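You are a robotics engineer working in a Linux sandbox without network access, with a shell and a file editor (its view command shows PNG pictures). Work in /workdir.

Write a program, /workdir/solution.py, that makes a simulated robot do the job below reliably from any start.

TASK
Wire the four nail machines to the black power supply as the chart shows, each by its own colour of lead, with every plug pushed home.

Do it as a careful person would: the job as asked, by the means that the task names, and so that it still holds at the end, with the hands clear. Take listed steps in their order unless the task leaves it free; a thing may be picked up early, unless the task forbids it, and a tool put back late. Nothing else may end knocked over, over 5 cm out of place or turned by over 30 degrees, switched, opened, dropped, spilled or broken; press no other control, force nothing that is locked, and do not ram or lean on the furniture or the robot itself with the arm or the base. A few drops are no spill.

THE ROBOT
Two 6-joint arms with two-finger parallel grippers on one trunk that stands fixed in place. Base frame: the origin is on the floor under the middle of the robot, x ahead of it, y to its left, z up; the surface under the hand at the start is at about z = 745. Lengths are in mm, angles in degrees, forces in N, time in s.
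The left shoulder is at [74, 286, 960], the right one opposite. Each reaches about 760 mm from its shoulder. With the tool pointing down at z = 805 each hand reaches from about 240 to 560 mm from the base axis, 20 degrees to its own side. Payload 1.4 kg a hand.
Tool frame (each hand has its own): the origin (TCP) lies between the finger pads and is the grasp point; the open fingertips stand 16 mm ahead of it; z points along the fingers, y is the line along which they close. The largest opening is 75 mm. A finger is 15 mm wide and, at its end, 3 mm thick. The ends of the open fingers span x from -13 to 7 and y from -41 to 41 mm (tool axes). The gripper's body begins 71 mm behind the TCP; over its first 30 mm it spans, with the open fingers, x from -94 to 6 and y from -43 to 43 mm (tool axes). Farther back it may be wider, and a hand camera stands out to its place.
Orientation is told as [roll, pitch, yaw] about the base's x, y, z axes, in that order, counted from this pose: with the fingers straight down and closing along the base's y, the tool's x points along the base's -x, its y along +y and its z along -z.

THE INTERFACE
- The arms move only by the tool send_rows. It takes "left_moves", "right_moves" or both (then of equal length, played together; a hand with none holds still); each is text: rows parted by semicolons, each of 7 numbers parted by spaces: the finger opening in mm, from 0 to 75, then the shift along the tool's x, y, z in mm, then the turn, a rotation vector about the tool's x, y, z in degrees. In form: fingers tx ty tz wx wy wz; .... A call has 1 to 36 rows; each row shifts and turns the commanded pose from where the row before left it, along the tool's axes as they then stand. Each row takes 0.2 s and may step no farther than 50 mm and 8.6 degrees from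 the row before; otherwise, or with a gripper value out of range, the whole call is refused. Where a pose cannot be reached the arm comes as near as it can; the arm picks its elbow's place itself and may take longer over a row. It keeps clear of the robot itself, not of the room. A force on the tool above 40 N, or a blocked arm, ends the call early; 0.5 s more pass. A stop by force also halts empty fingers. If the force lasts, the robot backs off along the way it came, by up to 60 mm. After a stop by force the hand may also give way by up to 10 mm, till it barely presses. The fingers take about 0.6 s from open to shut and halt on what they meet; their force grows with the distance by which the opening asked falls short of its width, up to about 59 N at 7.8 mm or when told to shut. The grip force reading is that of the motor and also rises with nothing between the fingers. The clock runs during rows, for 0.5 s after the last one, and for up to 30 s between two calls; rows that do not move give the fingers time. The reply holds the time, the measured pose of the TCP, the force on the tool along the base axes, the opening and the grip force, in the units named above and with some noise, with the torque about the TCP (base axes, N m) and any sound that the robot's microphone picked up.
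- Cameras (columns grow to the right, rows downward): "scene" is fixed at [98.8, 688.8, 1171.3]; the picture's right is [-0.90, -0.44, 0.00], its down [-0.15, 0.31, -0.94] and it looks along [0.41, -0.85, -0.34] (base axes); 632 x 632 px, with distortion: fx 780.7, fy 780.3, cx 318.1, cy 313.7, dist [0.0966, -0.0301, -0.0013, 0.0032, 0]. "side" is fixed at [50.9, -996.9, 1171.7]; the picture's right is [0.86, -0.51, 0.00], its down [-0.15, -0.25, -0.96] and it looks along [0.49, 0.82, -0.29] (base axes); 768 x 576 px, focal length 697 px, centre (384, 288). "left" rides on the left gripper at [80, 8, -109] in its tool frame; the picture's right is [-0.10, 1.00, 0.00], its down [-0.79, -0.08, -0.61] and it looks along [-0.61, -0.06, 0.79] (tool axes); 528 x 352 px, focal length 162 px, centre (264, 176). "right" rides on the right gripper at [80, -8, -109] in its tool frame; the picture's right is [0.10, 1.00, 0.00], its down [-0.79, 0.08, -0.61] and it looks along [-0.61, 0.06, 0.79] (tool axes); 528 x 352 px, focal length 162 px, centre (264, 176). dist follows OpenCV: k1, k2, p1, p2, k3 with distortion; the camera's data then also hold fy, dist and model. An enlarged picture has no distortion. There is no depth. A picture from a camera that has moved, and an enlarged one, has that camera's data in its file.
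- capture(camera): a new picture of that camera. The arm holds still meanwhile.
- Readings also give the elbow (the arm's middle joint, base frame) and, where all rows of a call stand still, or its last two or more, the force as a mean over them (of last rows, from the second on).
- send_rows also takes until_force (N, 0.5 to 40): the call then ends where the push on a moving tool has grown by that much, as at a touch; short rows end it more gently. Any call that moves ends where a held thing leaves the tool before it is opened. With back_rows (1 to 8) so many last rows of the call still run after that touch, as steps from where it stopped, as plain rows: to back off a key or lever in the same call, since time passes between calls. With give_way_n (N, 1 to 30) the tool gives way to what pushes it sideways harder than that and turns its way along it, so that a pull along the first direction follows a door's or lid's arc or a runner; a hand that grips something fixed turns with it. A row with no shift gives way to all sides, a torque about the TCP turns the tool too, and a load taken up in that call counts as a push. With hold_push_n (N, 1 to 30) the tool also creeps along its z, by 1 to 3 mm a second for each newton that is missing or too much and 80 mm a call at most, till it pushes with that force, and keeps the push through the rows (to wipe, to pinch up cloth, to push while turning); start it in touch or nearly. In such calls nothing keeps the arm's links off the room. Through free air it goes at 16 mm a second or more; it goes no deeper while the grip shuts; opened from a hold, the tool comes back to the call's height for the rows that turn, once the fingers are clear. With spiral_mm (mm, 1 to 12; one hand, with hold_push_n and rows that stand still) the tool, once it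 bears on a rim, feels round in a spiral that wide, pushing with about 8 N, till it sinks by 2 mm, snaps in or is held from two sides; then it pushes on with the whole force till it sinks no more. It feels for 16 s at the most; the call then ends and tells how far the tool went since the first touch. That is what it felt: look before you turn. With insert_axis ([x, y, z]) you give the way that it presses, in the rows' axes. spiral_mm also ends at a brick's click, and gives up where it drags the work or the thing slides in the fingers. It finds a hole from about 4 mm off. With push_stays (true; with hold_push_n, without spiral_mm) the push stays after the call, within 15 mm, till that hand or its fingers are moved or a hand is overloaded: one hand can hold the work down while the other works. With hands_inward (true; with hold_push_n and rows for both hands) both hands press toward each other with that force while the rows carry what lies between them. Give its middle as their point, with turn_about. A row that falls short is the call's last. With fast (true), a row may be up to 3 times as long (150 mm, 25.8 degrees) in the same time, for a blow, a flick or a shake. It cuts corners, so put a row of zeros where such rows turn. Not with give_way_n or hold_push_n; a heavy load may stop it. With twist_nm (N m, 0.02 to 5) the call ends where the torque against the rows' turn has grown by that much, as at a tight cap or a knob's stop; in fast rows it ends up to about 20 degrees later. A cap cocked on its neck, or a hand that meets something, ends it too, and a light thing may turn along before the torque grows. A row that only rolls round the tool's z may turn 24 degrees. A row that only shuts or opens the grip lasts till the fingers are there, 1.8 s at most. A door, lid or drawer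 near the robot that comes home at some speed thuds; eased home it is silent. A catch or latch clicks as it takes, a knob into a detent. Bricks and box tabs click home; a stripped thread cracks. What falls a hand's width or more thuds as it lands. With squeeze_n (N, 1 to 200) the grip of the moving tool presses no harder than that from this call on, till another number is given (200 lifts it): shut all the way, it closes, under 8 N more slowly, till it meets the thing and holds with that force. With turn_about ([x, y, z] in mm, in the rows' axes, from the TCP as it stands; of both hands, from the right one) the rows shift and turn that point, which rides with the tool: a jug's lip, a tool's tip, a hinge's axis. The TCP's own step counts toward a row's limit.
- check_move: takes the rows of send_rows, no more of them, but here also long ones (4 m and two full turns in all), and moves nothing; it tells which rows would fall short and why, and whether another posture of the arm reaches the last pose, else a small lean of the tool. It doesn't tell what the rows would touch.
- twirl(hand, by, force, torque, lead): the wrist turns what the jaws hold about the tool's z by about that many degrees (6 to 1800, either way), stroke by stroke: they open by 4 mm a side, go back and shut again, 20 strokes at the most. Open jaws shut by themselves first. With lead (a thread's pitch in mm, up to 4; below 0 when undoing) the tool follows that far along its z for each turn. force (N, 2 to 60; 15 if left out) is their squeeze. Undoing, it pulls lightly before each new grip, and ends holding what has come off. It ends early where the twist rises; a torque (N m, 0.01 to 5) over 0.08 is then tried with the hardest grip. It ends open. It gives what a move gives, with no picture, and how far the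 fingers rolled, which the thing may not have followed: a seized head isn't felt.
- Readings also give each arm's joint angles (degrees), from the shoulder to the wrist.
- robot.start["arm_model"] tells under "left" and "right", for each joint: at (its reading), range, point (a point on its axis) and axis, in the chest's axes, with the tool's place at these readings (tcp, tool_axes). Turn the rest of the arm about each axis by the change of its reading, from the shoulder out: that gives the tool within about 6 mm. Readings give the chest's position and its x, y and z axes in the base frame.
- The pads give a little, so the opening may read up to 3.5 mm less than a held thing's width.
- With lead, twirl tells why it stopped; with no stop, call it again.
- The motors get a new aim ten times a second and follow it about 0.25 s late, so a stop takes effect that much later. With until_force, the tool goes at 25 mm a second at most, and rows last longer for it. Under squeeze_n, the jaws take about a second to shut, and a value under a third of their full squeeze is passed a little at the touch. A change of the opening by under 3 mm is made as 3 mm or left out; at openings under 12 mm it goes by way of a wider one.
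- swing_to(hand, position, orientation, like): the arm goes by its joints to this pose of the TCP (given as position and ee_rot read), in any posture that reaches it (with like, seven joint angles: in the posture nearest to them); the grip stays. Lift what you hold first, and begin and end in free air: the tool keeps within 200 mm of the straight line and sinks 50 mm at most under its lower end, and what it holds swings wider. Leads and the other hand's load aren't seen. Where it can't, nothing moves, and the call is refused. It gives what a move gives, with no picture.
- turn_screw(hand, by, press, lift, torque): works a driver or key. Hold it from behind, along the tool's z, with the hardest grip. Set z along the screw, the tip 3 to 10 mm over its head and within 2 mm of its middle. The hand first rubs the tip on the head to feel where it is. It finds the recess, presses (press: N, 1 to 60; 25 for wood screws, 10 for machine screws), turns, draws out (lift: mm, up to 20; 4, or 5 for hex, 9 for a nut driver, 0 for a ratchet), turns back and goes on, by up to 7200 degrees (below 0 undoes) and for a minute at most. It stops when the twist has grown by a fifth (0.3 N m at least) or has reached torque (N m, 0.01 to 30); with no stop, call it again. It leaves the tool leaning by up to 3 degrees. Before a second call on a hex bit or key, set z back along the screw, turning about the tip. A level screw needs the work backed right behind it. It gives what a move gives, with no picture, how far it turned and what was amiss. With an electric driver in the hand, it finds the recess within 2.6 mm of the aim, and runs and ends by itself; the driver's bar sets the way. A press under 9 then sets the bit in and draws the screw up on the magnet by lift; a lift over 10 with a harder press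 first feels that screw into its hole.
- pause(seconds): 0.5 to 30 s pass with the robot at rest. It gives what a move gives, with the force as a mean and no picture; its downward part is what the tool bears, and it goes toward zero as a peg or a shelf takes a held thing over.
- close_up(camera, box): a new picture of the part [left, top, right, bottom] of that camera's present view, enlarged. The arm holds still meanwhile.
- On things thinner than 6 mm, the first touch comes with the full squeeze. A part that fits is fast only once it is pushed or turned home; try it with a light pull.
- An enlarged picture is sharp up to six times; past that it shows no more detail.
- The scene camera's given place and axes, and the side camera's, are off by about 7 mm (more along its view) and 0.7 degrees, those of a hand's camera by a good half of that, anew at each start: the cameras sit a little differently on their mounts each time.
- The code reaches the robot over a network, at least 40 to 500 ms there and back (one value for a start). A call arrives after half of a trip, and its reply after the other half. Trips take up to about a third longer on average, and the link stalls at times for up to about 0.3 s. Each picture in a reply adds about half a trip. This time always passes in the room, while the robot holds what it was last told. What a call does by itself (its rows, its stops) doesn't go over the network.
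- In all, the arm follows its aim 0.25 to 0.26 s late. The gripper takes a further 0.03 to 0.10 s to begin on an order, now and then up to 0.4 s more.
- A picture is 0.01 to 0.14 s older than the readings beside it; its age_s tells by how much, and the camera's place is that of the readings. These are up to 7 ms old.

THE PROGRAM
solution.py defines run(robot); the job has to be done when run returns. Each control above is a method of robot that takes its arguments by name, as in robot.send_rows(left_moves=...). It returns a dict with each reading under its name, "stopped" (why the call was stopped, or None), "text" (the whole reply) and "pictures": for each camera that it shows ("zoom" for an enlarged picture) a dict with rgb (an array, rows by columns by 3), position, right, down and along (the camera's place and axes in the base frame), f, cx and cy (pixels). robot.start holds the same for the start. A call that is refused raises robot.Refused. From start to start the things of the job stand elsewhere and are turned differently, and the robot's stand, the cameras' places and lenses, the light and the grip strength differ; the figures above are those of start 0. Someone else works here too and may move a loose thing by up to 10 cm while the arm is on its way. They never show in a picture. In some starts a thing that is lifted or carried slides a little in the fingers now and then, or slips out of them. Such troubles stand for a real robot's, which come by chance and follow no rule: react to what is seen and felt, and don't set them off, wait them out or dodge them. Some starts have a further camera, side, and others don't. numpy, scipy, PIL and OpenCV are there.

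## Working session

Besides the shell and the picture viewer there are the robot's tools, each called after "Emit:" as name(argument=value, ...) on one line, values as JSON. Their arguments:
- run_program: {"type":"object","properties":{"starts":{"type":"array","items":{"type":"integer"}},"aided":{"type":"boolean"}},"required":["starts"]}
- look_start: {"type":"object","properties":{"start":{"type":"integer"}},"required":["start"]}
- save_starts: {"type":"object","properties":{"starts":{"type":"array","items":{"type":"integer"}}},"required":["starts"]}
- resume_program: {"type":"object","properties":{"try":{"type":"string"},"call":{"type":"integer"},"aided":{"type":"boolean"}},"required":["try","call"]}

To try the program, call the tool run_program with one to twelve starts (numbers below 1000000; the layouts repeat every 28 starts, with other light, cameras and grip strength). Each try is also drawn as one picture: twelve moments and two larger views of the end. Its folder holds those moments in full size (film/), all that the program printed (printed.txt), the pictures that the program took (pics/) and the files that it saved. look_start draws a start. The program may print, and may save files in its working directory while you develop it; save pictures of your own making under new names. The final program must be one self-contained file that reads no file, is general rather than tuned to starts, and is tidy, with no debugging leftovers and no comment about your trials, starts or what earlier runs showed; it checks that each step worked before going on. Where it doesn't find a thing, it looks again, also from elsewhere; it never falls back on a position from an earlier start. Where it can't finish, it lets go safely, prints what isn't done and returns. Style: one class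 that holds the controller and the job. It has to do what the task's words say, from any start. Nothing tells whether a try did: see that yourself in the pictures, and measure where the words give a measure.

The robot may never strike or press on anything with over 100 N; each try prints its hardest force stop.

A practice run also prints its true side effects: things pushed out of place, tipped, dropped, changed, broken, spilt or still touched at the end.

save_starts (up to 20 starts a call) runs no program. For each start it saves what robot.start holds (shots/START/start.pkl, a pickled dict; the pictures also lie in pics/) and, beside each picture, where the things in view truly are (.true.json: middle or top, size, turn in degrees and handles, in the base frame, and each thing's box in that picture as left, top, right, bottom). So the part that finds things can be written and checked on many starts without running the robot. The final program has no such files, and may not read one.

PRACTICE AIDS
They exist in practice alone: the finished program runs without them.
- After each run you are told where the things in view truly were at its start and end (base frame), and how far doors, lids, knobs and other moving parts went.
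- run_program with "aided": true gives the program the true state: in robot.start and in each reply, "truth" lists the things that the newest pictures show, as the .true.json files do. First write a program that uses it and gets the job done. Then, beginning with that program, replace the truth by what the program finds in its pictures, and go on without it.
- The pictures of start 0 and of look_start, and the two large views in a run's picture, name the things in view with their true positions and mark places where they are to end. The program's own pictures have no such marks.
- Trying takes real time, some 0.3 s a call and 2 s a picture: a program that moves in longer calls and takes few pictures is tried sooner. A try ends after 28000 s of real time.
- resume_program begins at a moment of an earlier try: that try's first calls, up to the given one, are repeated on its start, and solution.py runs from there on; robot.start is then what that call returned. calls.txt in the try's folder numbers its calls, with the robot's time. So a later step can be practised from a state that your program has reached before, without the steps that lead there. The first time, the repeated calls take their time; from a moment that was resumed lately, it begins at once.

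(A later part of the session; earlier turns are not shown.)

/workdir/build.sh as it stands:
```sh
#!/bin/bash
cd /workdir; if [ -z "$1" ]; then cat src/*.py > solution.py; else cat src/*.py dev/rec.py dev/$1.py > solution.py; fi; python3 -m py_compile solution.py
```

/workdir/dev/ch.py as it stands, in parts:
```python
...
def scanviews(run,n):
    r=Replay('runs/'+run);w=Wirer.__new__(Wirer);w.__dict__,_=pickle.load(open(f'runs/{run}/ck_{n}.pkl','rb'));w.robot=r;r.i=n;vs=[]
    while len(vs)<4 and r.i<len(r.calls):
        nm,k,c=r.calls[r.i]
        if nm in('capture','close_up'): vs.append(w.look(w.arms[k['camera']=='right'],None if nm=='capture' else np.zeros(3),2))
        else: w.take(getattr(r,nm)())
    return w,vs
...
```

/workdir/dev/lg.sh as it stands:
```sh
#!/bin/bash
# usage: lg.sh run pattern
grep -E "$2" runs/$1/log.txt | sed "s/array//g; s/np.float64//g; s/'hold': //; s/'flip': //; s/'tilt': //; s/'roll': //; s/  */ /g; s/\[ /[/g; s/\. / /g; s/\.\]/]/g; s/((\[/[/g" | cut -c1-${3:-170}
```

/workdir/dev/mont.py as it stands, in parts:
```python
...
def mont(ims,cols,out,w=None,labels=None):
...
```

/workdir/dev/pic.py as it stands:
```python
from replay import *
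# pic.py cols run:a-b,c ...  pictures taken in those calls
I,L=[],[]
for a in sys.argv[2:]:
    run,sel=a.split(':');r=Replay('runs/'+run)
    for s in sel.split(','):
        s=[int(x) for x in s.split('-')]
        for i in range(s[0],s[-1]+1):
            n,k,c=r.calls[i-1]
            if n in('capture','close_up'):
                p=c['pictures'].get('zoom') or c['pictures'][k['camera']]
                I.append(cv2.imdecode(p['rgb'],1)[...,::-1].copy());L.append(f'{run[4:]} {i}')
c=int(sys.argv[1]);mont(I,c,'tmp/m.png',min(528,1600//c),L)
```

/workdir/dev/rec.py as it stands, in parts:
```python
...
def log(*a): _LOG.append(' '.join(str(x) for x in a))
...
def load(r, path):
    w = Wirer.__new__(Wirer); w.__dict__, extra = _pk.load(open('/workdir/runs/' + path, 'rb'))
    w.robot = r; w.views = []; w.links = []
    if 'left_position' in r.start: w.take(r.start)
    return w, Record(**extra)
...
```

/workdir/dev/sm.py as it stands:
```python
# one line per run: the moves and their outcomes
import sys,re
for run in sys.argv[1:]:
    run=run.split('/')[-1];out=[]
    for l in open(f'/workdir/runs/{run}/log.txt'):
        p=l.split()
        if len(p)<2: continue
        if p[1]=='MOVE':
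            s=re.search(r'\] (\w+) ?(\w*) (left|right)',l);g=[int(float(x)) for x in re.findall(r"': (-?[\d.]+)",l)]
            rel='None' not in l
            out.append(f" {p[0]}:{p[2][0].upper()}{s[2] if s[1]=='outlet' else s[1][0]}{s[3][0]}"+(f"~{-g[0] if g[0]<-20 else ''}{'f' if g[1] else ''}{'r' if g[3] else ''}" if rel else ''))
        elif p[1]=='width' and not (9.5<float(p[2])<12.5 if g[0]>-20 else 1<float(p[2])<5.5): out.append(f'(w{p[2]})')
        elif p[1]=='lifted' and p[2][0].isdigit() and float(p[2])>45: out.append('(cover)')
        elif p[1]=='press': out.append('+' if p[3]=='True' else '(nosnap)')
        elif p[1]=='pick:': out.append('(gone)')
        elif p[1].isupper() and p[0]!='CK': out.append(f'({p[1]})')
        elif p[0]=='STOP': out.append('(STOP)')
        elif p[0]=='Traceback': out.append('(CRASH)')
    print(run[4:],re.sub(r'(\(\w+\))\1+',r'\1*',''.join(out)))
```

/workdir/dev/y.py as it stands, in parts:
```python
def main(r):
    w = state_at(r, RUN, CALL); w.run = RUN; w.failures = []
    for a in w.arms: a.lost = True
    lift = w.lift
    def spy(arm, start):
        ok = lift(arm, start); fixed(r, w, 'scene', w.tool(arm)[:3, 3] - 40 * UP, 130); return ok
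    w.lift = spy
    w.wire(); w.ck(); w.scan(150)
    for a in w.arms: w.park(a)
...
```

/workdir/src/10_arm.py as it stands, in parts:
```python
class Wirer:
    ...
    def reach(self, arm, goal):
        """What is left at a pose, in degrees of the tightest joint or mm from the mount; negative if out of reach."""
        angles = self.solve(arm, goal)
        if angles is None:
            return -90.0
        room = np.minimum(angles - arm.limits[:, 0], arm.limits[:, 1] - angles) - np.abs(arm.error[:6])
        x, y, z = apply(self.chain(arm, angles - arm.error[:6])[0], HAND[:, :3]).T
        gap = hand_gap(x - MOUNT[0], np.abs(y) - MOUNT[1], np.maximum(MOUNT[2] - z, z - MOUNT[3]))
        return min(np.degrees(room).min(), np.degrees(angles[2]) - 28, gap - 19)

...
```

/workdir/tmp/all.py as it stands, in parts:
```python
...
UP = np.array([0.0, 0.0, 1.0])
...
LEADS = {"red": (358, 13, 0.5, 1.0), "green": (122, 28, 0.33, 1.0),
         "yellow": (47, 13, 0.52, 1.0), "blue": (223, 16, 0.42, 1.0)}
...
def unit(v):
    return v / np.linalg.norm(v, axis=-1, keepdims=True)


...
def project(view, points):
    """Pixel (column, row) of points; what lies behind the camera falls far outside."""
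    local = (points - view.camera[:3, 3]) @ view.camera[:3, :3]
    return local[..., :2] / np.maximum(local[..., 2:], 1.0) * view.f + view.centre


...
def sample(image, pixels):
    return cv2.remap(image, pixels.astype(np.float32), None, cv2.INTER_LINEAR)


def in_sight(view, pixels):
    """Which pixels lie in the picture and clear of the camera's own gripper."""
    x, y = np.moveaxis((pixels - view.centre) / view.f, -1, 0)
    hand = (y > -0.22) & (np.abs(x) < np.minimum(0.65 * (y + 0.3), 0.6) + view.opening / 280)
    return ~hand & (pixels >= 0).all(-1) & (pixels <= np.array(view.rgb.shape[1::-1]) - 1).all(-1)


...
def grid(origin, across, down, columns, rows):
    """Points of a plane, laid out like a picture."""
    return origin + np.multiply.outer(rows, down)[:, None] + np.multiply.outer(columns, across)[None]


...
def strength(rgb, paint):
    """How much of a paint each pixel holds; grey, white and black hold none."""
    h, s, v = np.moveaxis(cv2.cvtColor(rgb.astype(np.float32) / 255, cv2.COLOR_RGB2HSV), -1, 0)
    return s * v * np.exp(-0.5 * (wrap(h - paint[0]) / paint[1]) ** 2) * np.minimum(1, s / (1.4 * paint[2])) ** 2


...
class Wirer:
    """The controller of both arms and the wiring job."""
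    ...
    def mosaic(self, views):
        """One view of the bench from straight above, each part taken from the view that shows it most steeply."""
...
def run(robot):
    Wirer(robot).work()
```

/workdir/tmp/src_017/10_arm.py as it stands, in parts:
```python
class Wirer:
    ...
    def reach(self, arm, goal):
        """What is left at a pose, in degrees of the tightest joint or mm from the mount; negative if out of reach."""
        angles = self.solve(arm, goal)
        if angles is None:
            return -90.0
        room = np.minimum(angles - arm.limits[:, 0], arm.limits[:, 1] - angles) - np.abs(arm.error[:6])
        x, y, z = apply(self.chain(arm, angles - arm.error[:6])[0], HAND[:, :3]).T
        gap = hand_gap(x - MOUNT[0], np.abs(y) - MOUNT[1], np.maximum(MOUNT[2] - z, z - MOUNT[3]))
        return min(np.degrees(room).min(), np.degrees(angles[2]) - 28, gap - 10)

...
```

Emit:
resume_program(try="017_start5", call=450, aided=true)

```text
start 5: the program ran to its end; ended at 719 s after 0 calls; force stops 0; side effects: none; picture: runs/019_start5/film.png
truly, at the start (base frame, mm): red lead middle [386.0, -214.0, 748.0]; red plug middle [414.0, -45.0, 751.0], turned 173.0 degrees; red plug middle [454.0, -61.0, 751.0], turned 169.0 degrees; green lead middle [322.0, 368.0, 748.0]; green plug middle [294.0, 201.0, 751.0], turned -121.0 degrees; green plug middle [339.0, 199.0, 751.0], turned 174.0 degrees; yellow lead middle [287.0, 178.0, 747.0]; yellow plug middle [321.0, 12.0, 751.0], turned 23.0 degrees; yellow plug middle [363.0, 27.0, 751.0], turned -169.0 degrees; blue lead middle [356.0, -260.0, 749.0]; blue plug middle [313.0, -84.0, 751.0], turned 25.0 degrees; blue plug middle [361.0, -104.0, 751.0], turned 5.0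 degrees; wax warmer middle [538.0, -180.0, 796.0], turned -88.0 degrees; dust fan middle [524.0, 210.0, 779.0], turned -88.0 degrees; nail drill middle [519.0, 360.0, 791.0], turned -88.0 degrees; brush cleaner middle [543.0, -329.0, 797.0], turned -88.0 degrees
truly, at the end (base frame, mm): red lead middle [411.0, 155.0, 762.0]; red plug middle [461.0, 358.0, 779.0], turned 92.0 degrees; red plug middle [534.0, -47.0, 779.0], turned -86.0 degrees; green lead middle [324.0, 368.0, 748.0]; green plug middle [296.0, 200.0, 752.0], turned -42.0 degrees; green plug middle [340.0, 199.0, 751.0], turned -1.0 degrees; yellow lead middle [340.0, 144.0, 755.0]; yellow plug middle [367.0, 67.0, 751.0], turned 75.0 degrees; yellow plug middle [530.0, 36.0, 779.0], turned 88.0 degrees; blue lead middle [379.0, -121.0, 756.0]; blue plug middle [530.0, 78.0, 779.0], turned -70.0 degrees; blue plug middle [484.0, -331.0, 779.0], turned -84.0 degrees; power supply middle [656.0, 20.0, 779.0], turned -88.0 degrees; dust fan middle [524.0, 210.0, 779.0], turned -88.0 degrees; wax warmer middle [538.0, -180.0, 796.0], turned -88.0 degrees; gel polish bottle middle [363.0, -601.0, 780.0], turned -88.0 degrees
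tra), open(f'ck_{name}.pkl', 'wb'))
    ~~~~~~~~^^^^^^^^^^^^^^^^^^^^^^^^^^^^^^^^^^^^^^^^^^
AttributeError: Can't get local object 'main.<locals>.spy'
```

```bash
cd /workdir && sed -i 's/    w.lift = spy/    Wirer.lift = staticmethod(spy)/' dev/y.py && ./build.sh y && cat dev/y.py | head -8
```

```text
def main(r):
    w = state_at(r, RUN, CALL); w.run = RUN; w.failures = []
    for a in w.arms: a.lost = True
    lift = w.lift
    def spy(arm, start):
        ok = lift(arm, start); fixed(r, w, 'scene', w.tool(arm)[:3, 3] - 40 * UP, 130); return ok
    Wirer.lift = staticmethod(spy)
    w.wire(); w.ck(); w.scan(150)
```

Emit:
resume_program(try="017_start5", call=450, aided=true)

```text
start 5: the program ran to its end; ended at 1236 s after 351 calls; force stops 0; side effects: none; picture: runs/020_start5/film.png
truly, at the start (base frame, mm): red lead middle [386.0, -214.0, 748.0]; red plug middle [414.0, -45.0, 751.0], turned 173.0 degrees; red plug middle [454.0, -61.0, 751.0], turned 169.0 degrees; green lead middle [322.0, 368.0, 748.0]; green plug middle [294.0, 201.0, 751.0], turned -121.0 degrees; green plug middle [339.0, 199.0, 751.0], turned 174.0 degrees; yellow lead middle [287.0, 178.0, 747.0]; yellow plug middle [321.0, 12.0, 751.0], turned 23.0 degrees; yellow plug middle [363.0, 27.0, 751.0], turned -169.0 degrees; blue lead middle [356.0, -260.0, 749.0]; blue plug middle [313.0, -84.0, 751.0], turned 25.0 degrees; blue plug middle [361.0, -104.0, 751.0], turned 5.0 degrees; wax warmer middle [538.0, -180.0, 796.0], turned -88.0 degrees; dust fan middle [524.0, 210.0, 779.0], turned -88.0 degrees; nail drill middle [519.0, 360.0, 791.0], turned -88.0 degrees; brush cleaner middle [543.0, -329.0, 797.0], turned -88.0 degrees
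truly, at the end (base frame, mm): red lead middle [408.0, 155.0, 758.0]; red plug middle [461.0, 358.0, 779.0], turned 91.0 degrees; red plug middle [535.0, -47.0, 779.0], turned -86.0 degrees; green lead middle [357.0, 75.0, 758.0]; green plug middle [462.0, 209.0, 779.0], turned -87.0 degrees; green plug middle [534.0, -6.0, 779.0], turned -86.0 degrees; yellow lead middle [350.0, -45.0, 756.0]; yellow plug middle [480.0, -181.0, 779.0], turned 101.0 degrees; yellow plug middle [530.0, 36.0, 779.0], turned 101.0 degrees; blue lead middle [380.0, -121.0, 755.0]; blue plug middle [531.0, 78.0, 779.0], turned -63.0 degrees; blue plug middle [484.0, -331.0, 779.0], turned -84.0 degrees; gel polish bottle middle [363.0, -601.0, 780.0], turned -88.0 degrees; nail drill middle [520.0, 360.0, 791.0], turned -88.0 degrees; gel polish bottle middle [428.0, -599.0, 780.0], turned -88.0 degrees; gel polish bottle middle [365.0, -666.0, 780.0], turned -88.0 degrees
```

```bash
cd /workdir && export OMP_NUM_THREADS=1 OPENBLAS_NUM_THREADS=1; python3 dev/sm.py 020_start5; dev/lg.sh 020_start5 "MOVE|width|lifted|cable" 130; cat > dev/top.py <<'E'
# top.py cols run[:ck list]: top-down mosaic of the scan after each checkpoint
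from ch import *
import re
I,L=[],[]
for a in sys.argv[2:]:
    a=a.split(':');run=a[0];cks=sorted(int(re.findall(r'ck_(\d+)',f)[0]) for f in glob.glob(f'runs/{run}/ck_[0-9]*.pkl'))
    sel=[int(x) for x in a[1].split(',')] if a[1:] else cks
    for n in sel:
        n=cks[n] if n<0 else max([c for c in cks if c<=n] or cks[:1])
        w,vs=scanviews(run,n)
        if vs: I.append(w.mosaic(vs).rgb[:370,130:990,::-1].copy());L.append(f'{run} {n}')
c=int(sys.argv[1]);mont(I,c,'tmp/m.png',min(700,1500//c),L)
E
python3 dev/top.py 3 020_start5
```

```text
start5  13:Ywl~50 50:Ywl+ 117:Gdr(gone) 147:G3r~50(w10.8) 172:G3l~65 209:Gdl+ 261:G3l~50 302:G3l+
13 MOVE yellow [368 64 5] wax warmer left {-50, 0, 5, 0} 15.6 [350., 24., 6]), 2)
16 pick cable 1.5 0.88
24 width 2.1 [-0.44 0.92 -0.52] [-1.04 -1.31 -3.95]
31 lifted 0.0
50 MOVE yellow [357 -1 4] wax warmer left {-13.0, 0, 35.0, 0} 12.1 None
62 width 10.8 [1.16 0.66 0.24] [-1.14 0.04 -2.49]
67 lifted 0.0
117 MOVE green [267 62 6] dust fan right {-13.0, 0, 35.0, 0} 34.9 None
147 MOVE green [267 62 6] outlet 3 right {-50, 0, 5, 0} 38.7 [351., 11., 6]), 2)
150 pick cable 1.0 0.29
161 width 10.8 [-1.73 -0.92 0.87] [2.92 3.26 -13.66]
172 MOVE green [268 11 5] outlet 3 left {-65, 0, 5, 0} 20.2 [351., 11., 6]), 2)
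174 pick cable -0.5 0.86
182 width 2.1 [0.83 -1.25 -1.02] [-2.79 1.41 -3.87]
188 lifted 3.3125
209 MOVE green [348 8 4] dust fan left {-13.0, 0, 35.0, 0} 18.9 None
222 width 10.8 [0 1.08 0.07] [0.26 0.58 -2.55]
227 lifted 16.625
261 MOVE green [290 12 5] outlet 3 left {-50, 0, 5, 0} 12.5 [419., -52., 6]), 2)
264 pick cable 0.0 0.87
272 width 3.1 [-0.48 0.45 -0.05] [-1.07 0.8 -4.75]
279 lifted 0.0
302 MOVE green [422 -64 4] outlet 3 left {-13.0, 0, 35.0, 0} 9.4 None
314 width 10.8 [-0.74 0.07 0.49] [-1.4 1.13 -2.55]
319 lifted 0.0
```

View /workdir/tmp/m.png

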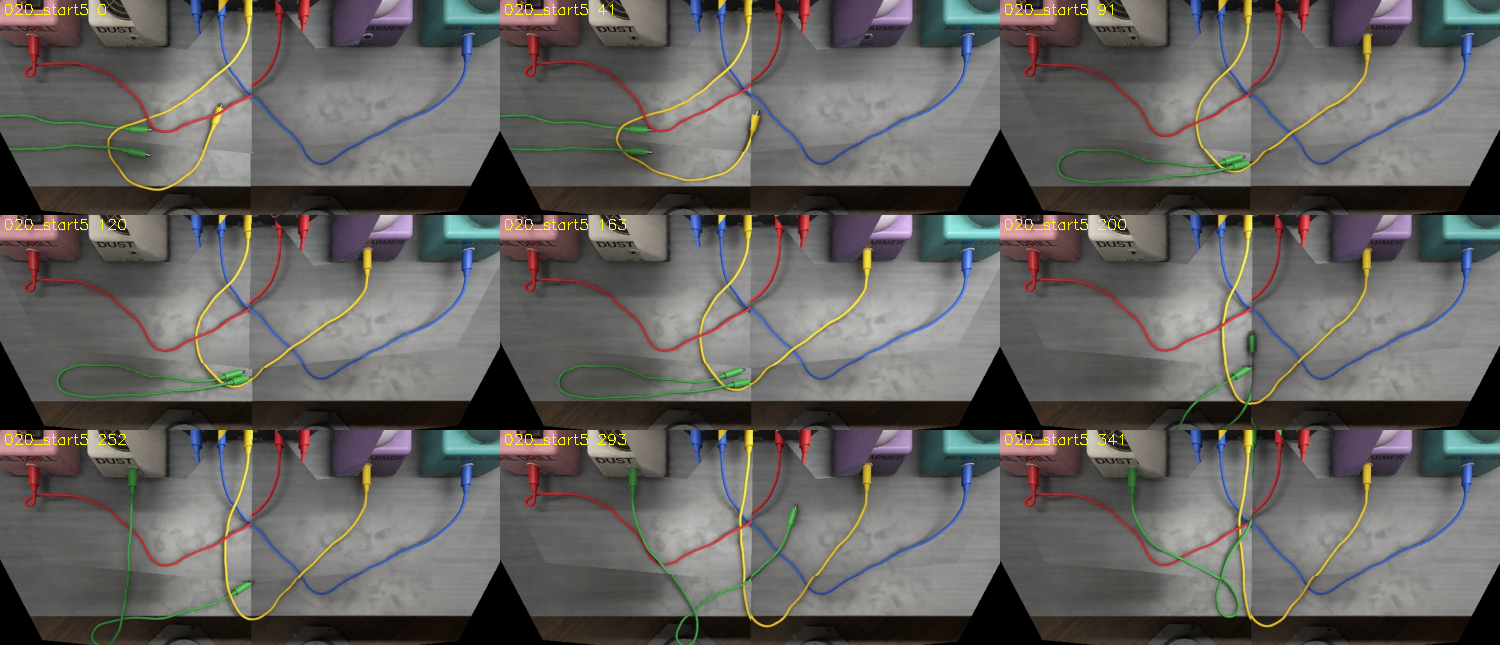

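```bash
cd /workdir && export OMP_NUM_THREADS=1 OPENBLAS_NUM_THREADS=1; python3 dev/pic.py 3 017_start5:63-82 017_start1:66-72; python3 - <<'E'
import json,glob
for s in (0,1,5):
    for t in json.load(open(glob.glob(f'/workdir/shots/{s}/pics/*scene.true.json')[0]))['things'] if 0 else []: pass
    d=json.load(open(glob.glob(f'/workdir/shots/{s}/**/*scene*.true.json',recursive=True)[0]))
    d=d if isinstance(d,list) else d.get('things',d)
    print([t for t in d if 'chart' in t['name'] or 'supply' in t['name']])
E
```

```text
[]
[{'name': 'power supply', 'centre': [550.0, 578.0, 779.0], 'size': [190.0, 220.0, 68.0], 'yaw': -43.0, 'tilt': 0, 'foot_top_z': [745.0, 813.0], 'box': [289, 270, 427, 371]}]
[]
```

View /workdir/tmp/m.png

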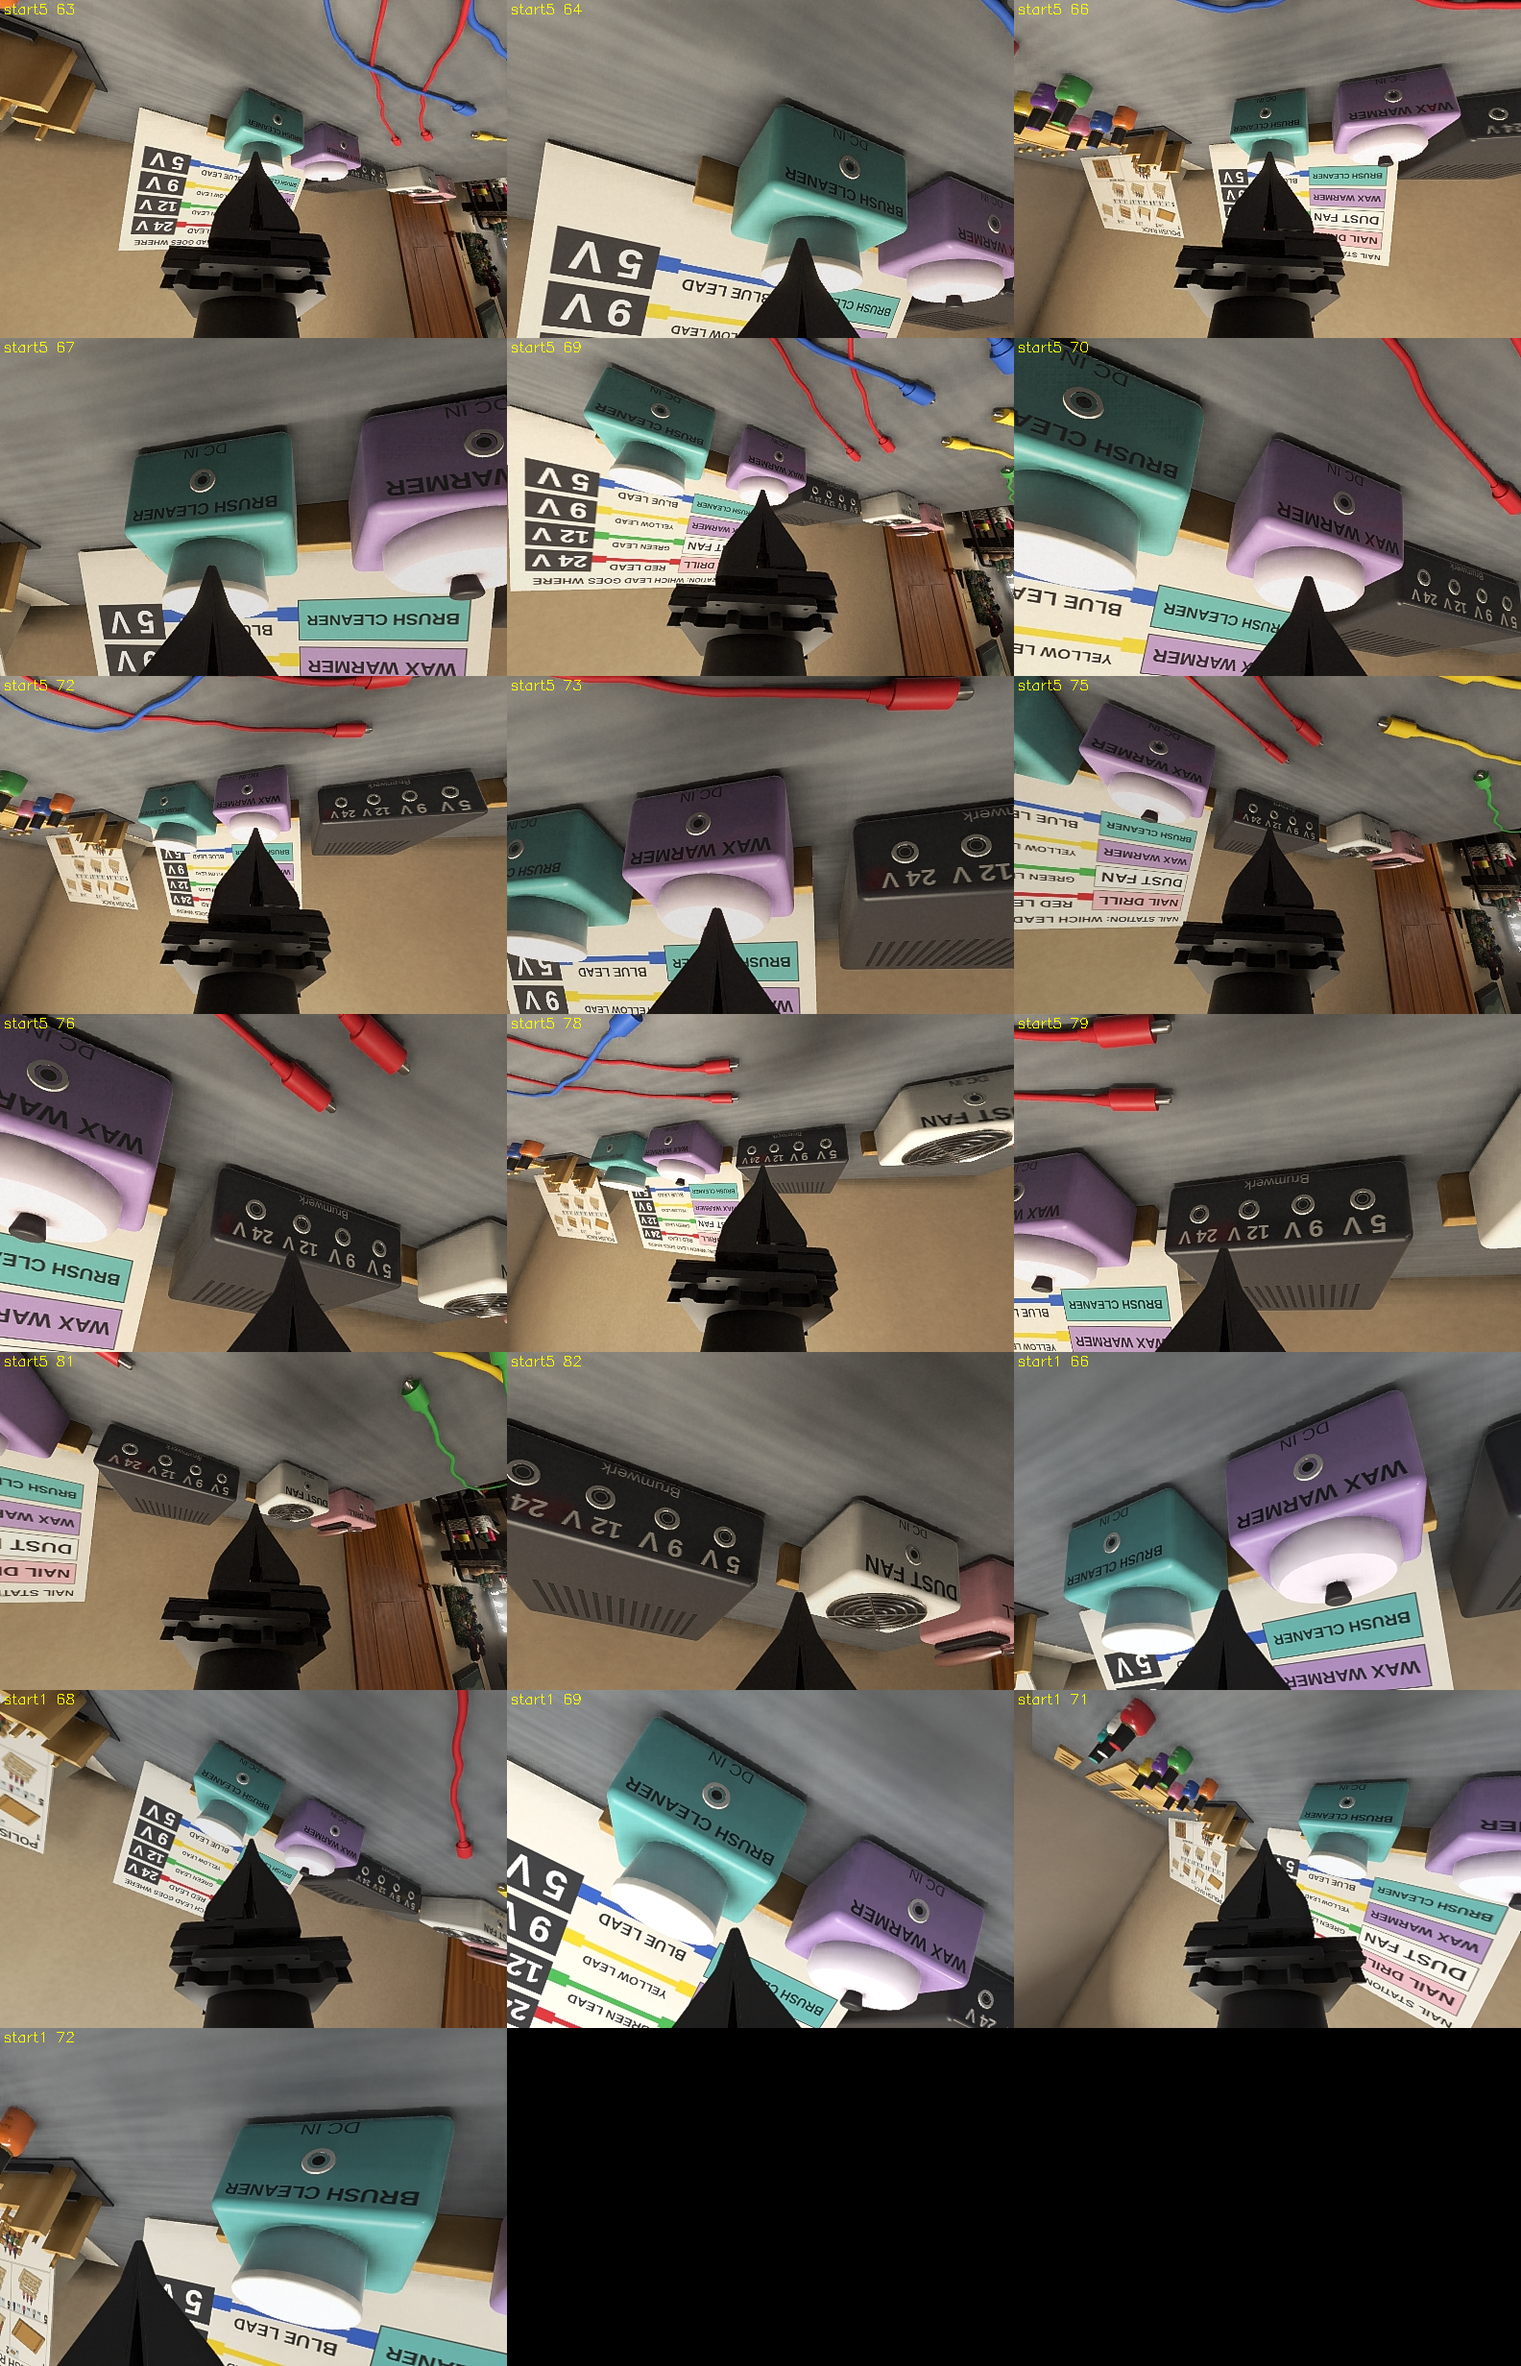

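```bash
cd /workdir && export OMP_NUM_THREADS=1 OPENBLAS_NUM_THREADS=1; cat dev/sv.py; df -h /workdir | tail -1; sed -i 's/gap - 19)/gap - 10)/' src/10_arm.py; time (echo 1 4 5 6 7 8 9 10 11 12 | tr ' ' '\n' | xargs -P2 -I{} python3 dev/sv.py 017_start{} 2>&1 | tail -12); sed -i 's/gap - 10)/gap - 19)/' src/10_arm.py; ls tmp/sv_*
```

```text
from replay import *
# cache the survey state of runs
for run in sys.argv[1:]:
    r=Replay('runs/'+run);w=Wirer(r);print(run,w.survey(),[round(yaw_of(s.axis),1) for s in w.inlets+w.outlets[:1]],yaw_of(w.row.ahead))
    w.robot=None;pickle.dump(w.__dict__,open(f'tmp/sv_{run}.pkl','wb'))
/dev/vda        252G  4.7G   77G   6% /
017_start1 True [np.float64(48.6), np.float64(48.8), np.float64(48.8), np.float64(48.7), np.float64(48.6)] 48.74049318746154
017_start4 True [np.float64(3.8), np.float64(3.9), np.float64(3.9), np.float64(3.9), np.float64(4.0)] 3.8972467965408697
017_start5 True [np.float64(2.2), np.float64(2.3), np.float64(2.3), np.float64(2.3), np.float64(2.4)] 2.301480092098991
017_start6 True [np.float64(3.2), np.float64(3.3), np.float64(3.3), np.float64(3.6), np.float64(3.4)] 3.213713323296223
017_start7 True [np.float64(2.4), np.float64(2.4), np.float64(2.3), np.float64(2.5), np.float64(2.4)] 2.37857885647227
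017_start8 True [np.float64(0.1), np.float64(0.3), np.float64(0.3), np.float64(0.2), np.float64(0.4)] 0.20396177337268528
017_start9 True [np.float64(1.7), np.float64(1.9), np.float64(1.9), np.float64(1.8), np.float64(1.8)] 1.8306052181626207
017_start10 True [np.float64(1.1), np.float64(1.3), np.float64(1.2), np.float64(1.2), np.float64(1.3)] 1.1280130618532402
017_start11 True [np.float64(1.3), np.float64(1.5), np.float64(1.5), np.float64(1.4), np.float64(1.4)] 1.4712603095334558
017_start12 True [np.float64(1.9), np.float64(2.1), np.float64(2.1), np.float64(2.0), np.float64(2.3)] 2.0447433157783284
tmp/sv_013_start0.pkl
tmp/sv_013_start1.pkl
tmp/sv_013_start2.pkl
tmp/sv_013_start3.pkl
tmp/sv_017_start1.pkl
tmp/sv_017_start10.pkl
tmp/sv_017_start11.pkl
tmp/sv_017_start12.pkl
tmp/sv_017_start4.pkl
tmp/sv_017_start5.pkl
tmp/sv_017_start6.pkl
tmp/sv_017_start7.pkl
tmp/sv_017_start8.pkl
tmp/sv_017_start9.pkl
real	5m30.905s
user	10m11.582s
sys	0m26.405s
```

```bash
cd /workdir && export OMP_NUM_THREADS=1 OPENBLAS_NUM_THREADS=1; cat > src/25_chart.py <<'E'
    # ---- the chart

    def find_chart(self):
        """The plane behind the row on which the views agree about four drawn leads, and the ends of each."""
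        row, sheets = self.row, []
        views = [view for view in self.views if view.f < 1.1 * view.arm.f]
        paints = [np.dstack([np.minimum(1, strength(view.rgb, paint) / 0.15) for paint in LEADS.values()]) for view in views]
        for depth, lean in product(range(120, 400, 12), (0, 0.15, 0.3, 0.45)):
            down = -unit(UP + lean * row.ahead)
            points = grid(row.middle + depth * row.ahead + 150 * UP, row.right, down,
                          np.arange(-700, 700, 4), np.arange(-201, 111, 3))
            seen, votes = 2, 0
            for view, paint in zip(views, paints):
                pixels = project(view, points)
                clear = in_sight(view, pixels)[..., None]
                seen, votes = seen + clear, votes + sample(paint, pixels) * clear
            shares = votes / seen
            strokes = shares - np.maximum(np.roll(shares, 4, 0), np.roll(shares, -4, 0))
            bars = ndimage.uniform_filter1d(strokes, 25, axis=1)
            scores = bars.max(0).prod(1)
            sheets.append((scores.max(), scores.argmax(), down, points, strokes, bars))
            sheets = [max(sheets, key=lambda sheet: sheet[0])]
        _, column, down, points, strokes, bars = sheets[0]
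        self.log("chart", bars[:, column].max(0), down, (points[66, column] - row.middle) @ np.c_[row.right, row.ahead])
        if bars[:, column].max(0).min() < 0.15:
            return None
        ends = {}
        for k, colour in enumerate(LEADS):
            height = bars[:, column, k].argmax()
            drawn = ndimage.uniform_filter1d(strokes[height, :, k], 5) > 0.4 * bars[height, column, k]
            pieces = ndimage.label(drawn)[0]
            ends[colour] = points[height, pieces == pieces[column]][[0, -1]]
        return Record(down=down, ends=ends)

    def composite(self, points):
        """How a patch of a plane looks in most of the survey's views."""
        layers = [np.ma.array(sample(view.rgb, project(view, points)),
                              mask=np.dstack([~in_sight(view, project(view, points))] * 3)) for view in self.views]
        return np.ma.median(np.ma.array(layers), axis=0).filled(0).astype(np.uint8)

    def read_chart(self):
        for socket, colour in zip(self.inlets + self.outlets, "red yellow blue green blue yellow green red".split()):
            socket.colour, socket.regrips = colour, 0
        return True

E
cat > dev/t17.py <<'E'
from replay import *
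I,L=[],[]
for f in sorted(glob.glob('tmp/sv_*.pkl'))[int(sys.argv[1])::2]:
    w=Wirer.__new__(Wirer);w.__dict__=pickle.load(open(f,'rb'));t=time.time();c=w.find_chart();t=time.time()-t
    E=np.array(list(c.ends.values()));m=E.mean((0,1));print(f[7:-4],round(t),((E-m)@w.row.right).round().ravel(),((E[:,0]-m)@c.down).round())
    im=w.composite(grid(m,w.row.right,c.down,np.arange(-260,200),np.arange(-130,130)))
    for p in E.reshape(-1,3): cv2.circle(im,(int((p-m)@w.row.right+260),int((p-m)@c.down+130)),3,(255,0,255),-1)
    I.append(im[...,::-1].copy());L.append(f[7:-4])
mont(I,3,f'tmp/m{sys.argv[1]}.png',460,L)
E
python3 dev/t17.py 0 > tmp/o0 2>&1 & python3 dev/t17.py 1 > tmp/o1 2>&1; wait; cat tmp/o0 tmp/o1 | sed 's/  */ /g'
```

```text
chart [0.4 0.54 0.42 0.6 ] [-0.41 -0.02 -0.91] [344. 217.23]
013_start0 13 [-90. 74. -82. 74. -78. 82. -74. 90.] [-73. -25. 23. 74.]
chart [0.57 0.59 0.75 0.51] [-0.41 -0.01 -0.91] [344. 217.23]
013_start2 12 [-88. 72. -80. 76. -76. 84. -76. 88.] [-73. -25. 23. 74.]
chart [0.67 0.6 0.71 0.58] [-0.27 -0.31 -0.91] [392. 217.23]
017_start1 12 [-83. 72. -79. 77. -75. 81. -75. 85.] [-71. -26. 25. 73.]
chart [0.55 0.58 0.75 0.6 ] [-0.41 -0.01 -0.91] [344. 217.23]
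017_start11 12 [-88. 73. -80. 77. -76. 81. -75. 89.] [-73. -25. 23. 74.]
chart [0.61 0.65 0.72 0.54] [-0.41 -0.03 -0.91] [344. 217.23]
017_start4 12 [-88. 72. -80. 76. -76. 84. -76. 88.] [-73. -25. 23. 74.]
chart [0.45 0.58 0.73 0.58] [-0.41 -0.02 -0.91] [344. 217.23]
017_start6 12 [-92. 72. -80. 76. -76. 84. -76. 88.] [-73. -25. 23. 74.]
chart [0.64 0.68 0.78 0.66] [-0.41 -0. -0.91] [344. 217.23]
017_start8 11 [-87. 73. -79. 77. -75. 81. -75. 85.] [-73. -25. 23. 74.]
chart [0.67 0.66 0.7 0.56] [-0.27 -0.31 -0.91] [392. 217.23]
013_start1 11 [-80. 72. -80. 76. -76. 80. -76. 84.] [-73. -25. 23. 74.]
chart [0.57 0.63 0.64 0.63] [-0.41 -0.01 -0.91] [344. 217.23]
013_start3 12 [-88. 72. -80. 76. -76. 84. -76. 88.] [-73. -25. 23. 74.]
chart [0.67 0.69 0.76 0.65] [-0.41 -0.01 -0.91] [344. 217.23]
017_start10 16 [-88. 72. -80. 76. -76. 84. -76. 88.] [-73. -25. 23. 74.]
chart [0.59 0.64 0.61 0.64] [-0.41 -0.01 -0.91] [344. 217.23]
017_start12 16 [-88. 72. -80. 76. -76. 84. -76. 88.] [-73. -25. 23. 74.]
chart [0.65 0.71 0.49 0.74] [-0.41 -0.02 -0.91] [344. 217.23]
017_start5 13 [-85. 72. -80. 75. -77. 83. -72. 83.] [-71. -26. 25. 73.]
chart [0.57 0.59 0.68 0.53] [-0.41 -0.02 -0.91] [344. 217.23]
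017_start7 15 [-87. 73. -79. 77. -75. 81. -75. 85.] [-73. -25. 23. 74.]
chart [0.5 0.52 0.64 0.45] [-0.41 -0.01 -0.91] [344. 217.23]
017_start9 11 [-88. 72. -80. 76. -76. 84. -76. 88.] [-73. -25. 23. 74.]
```

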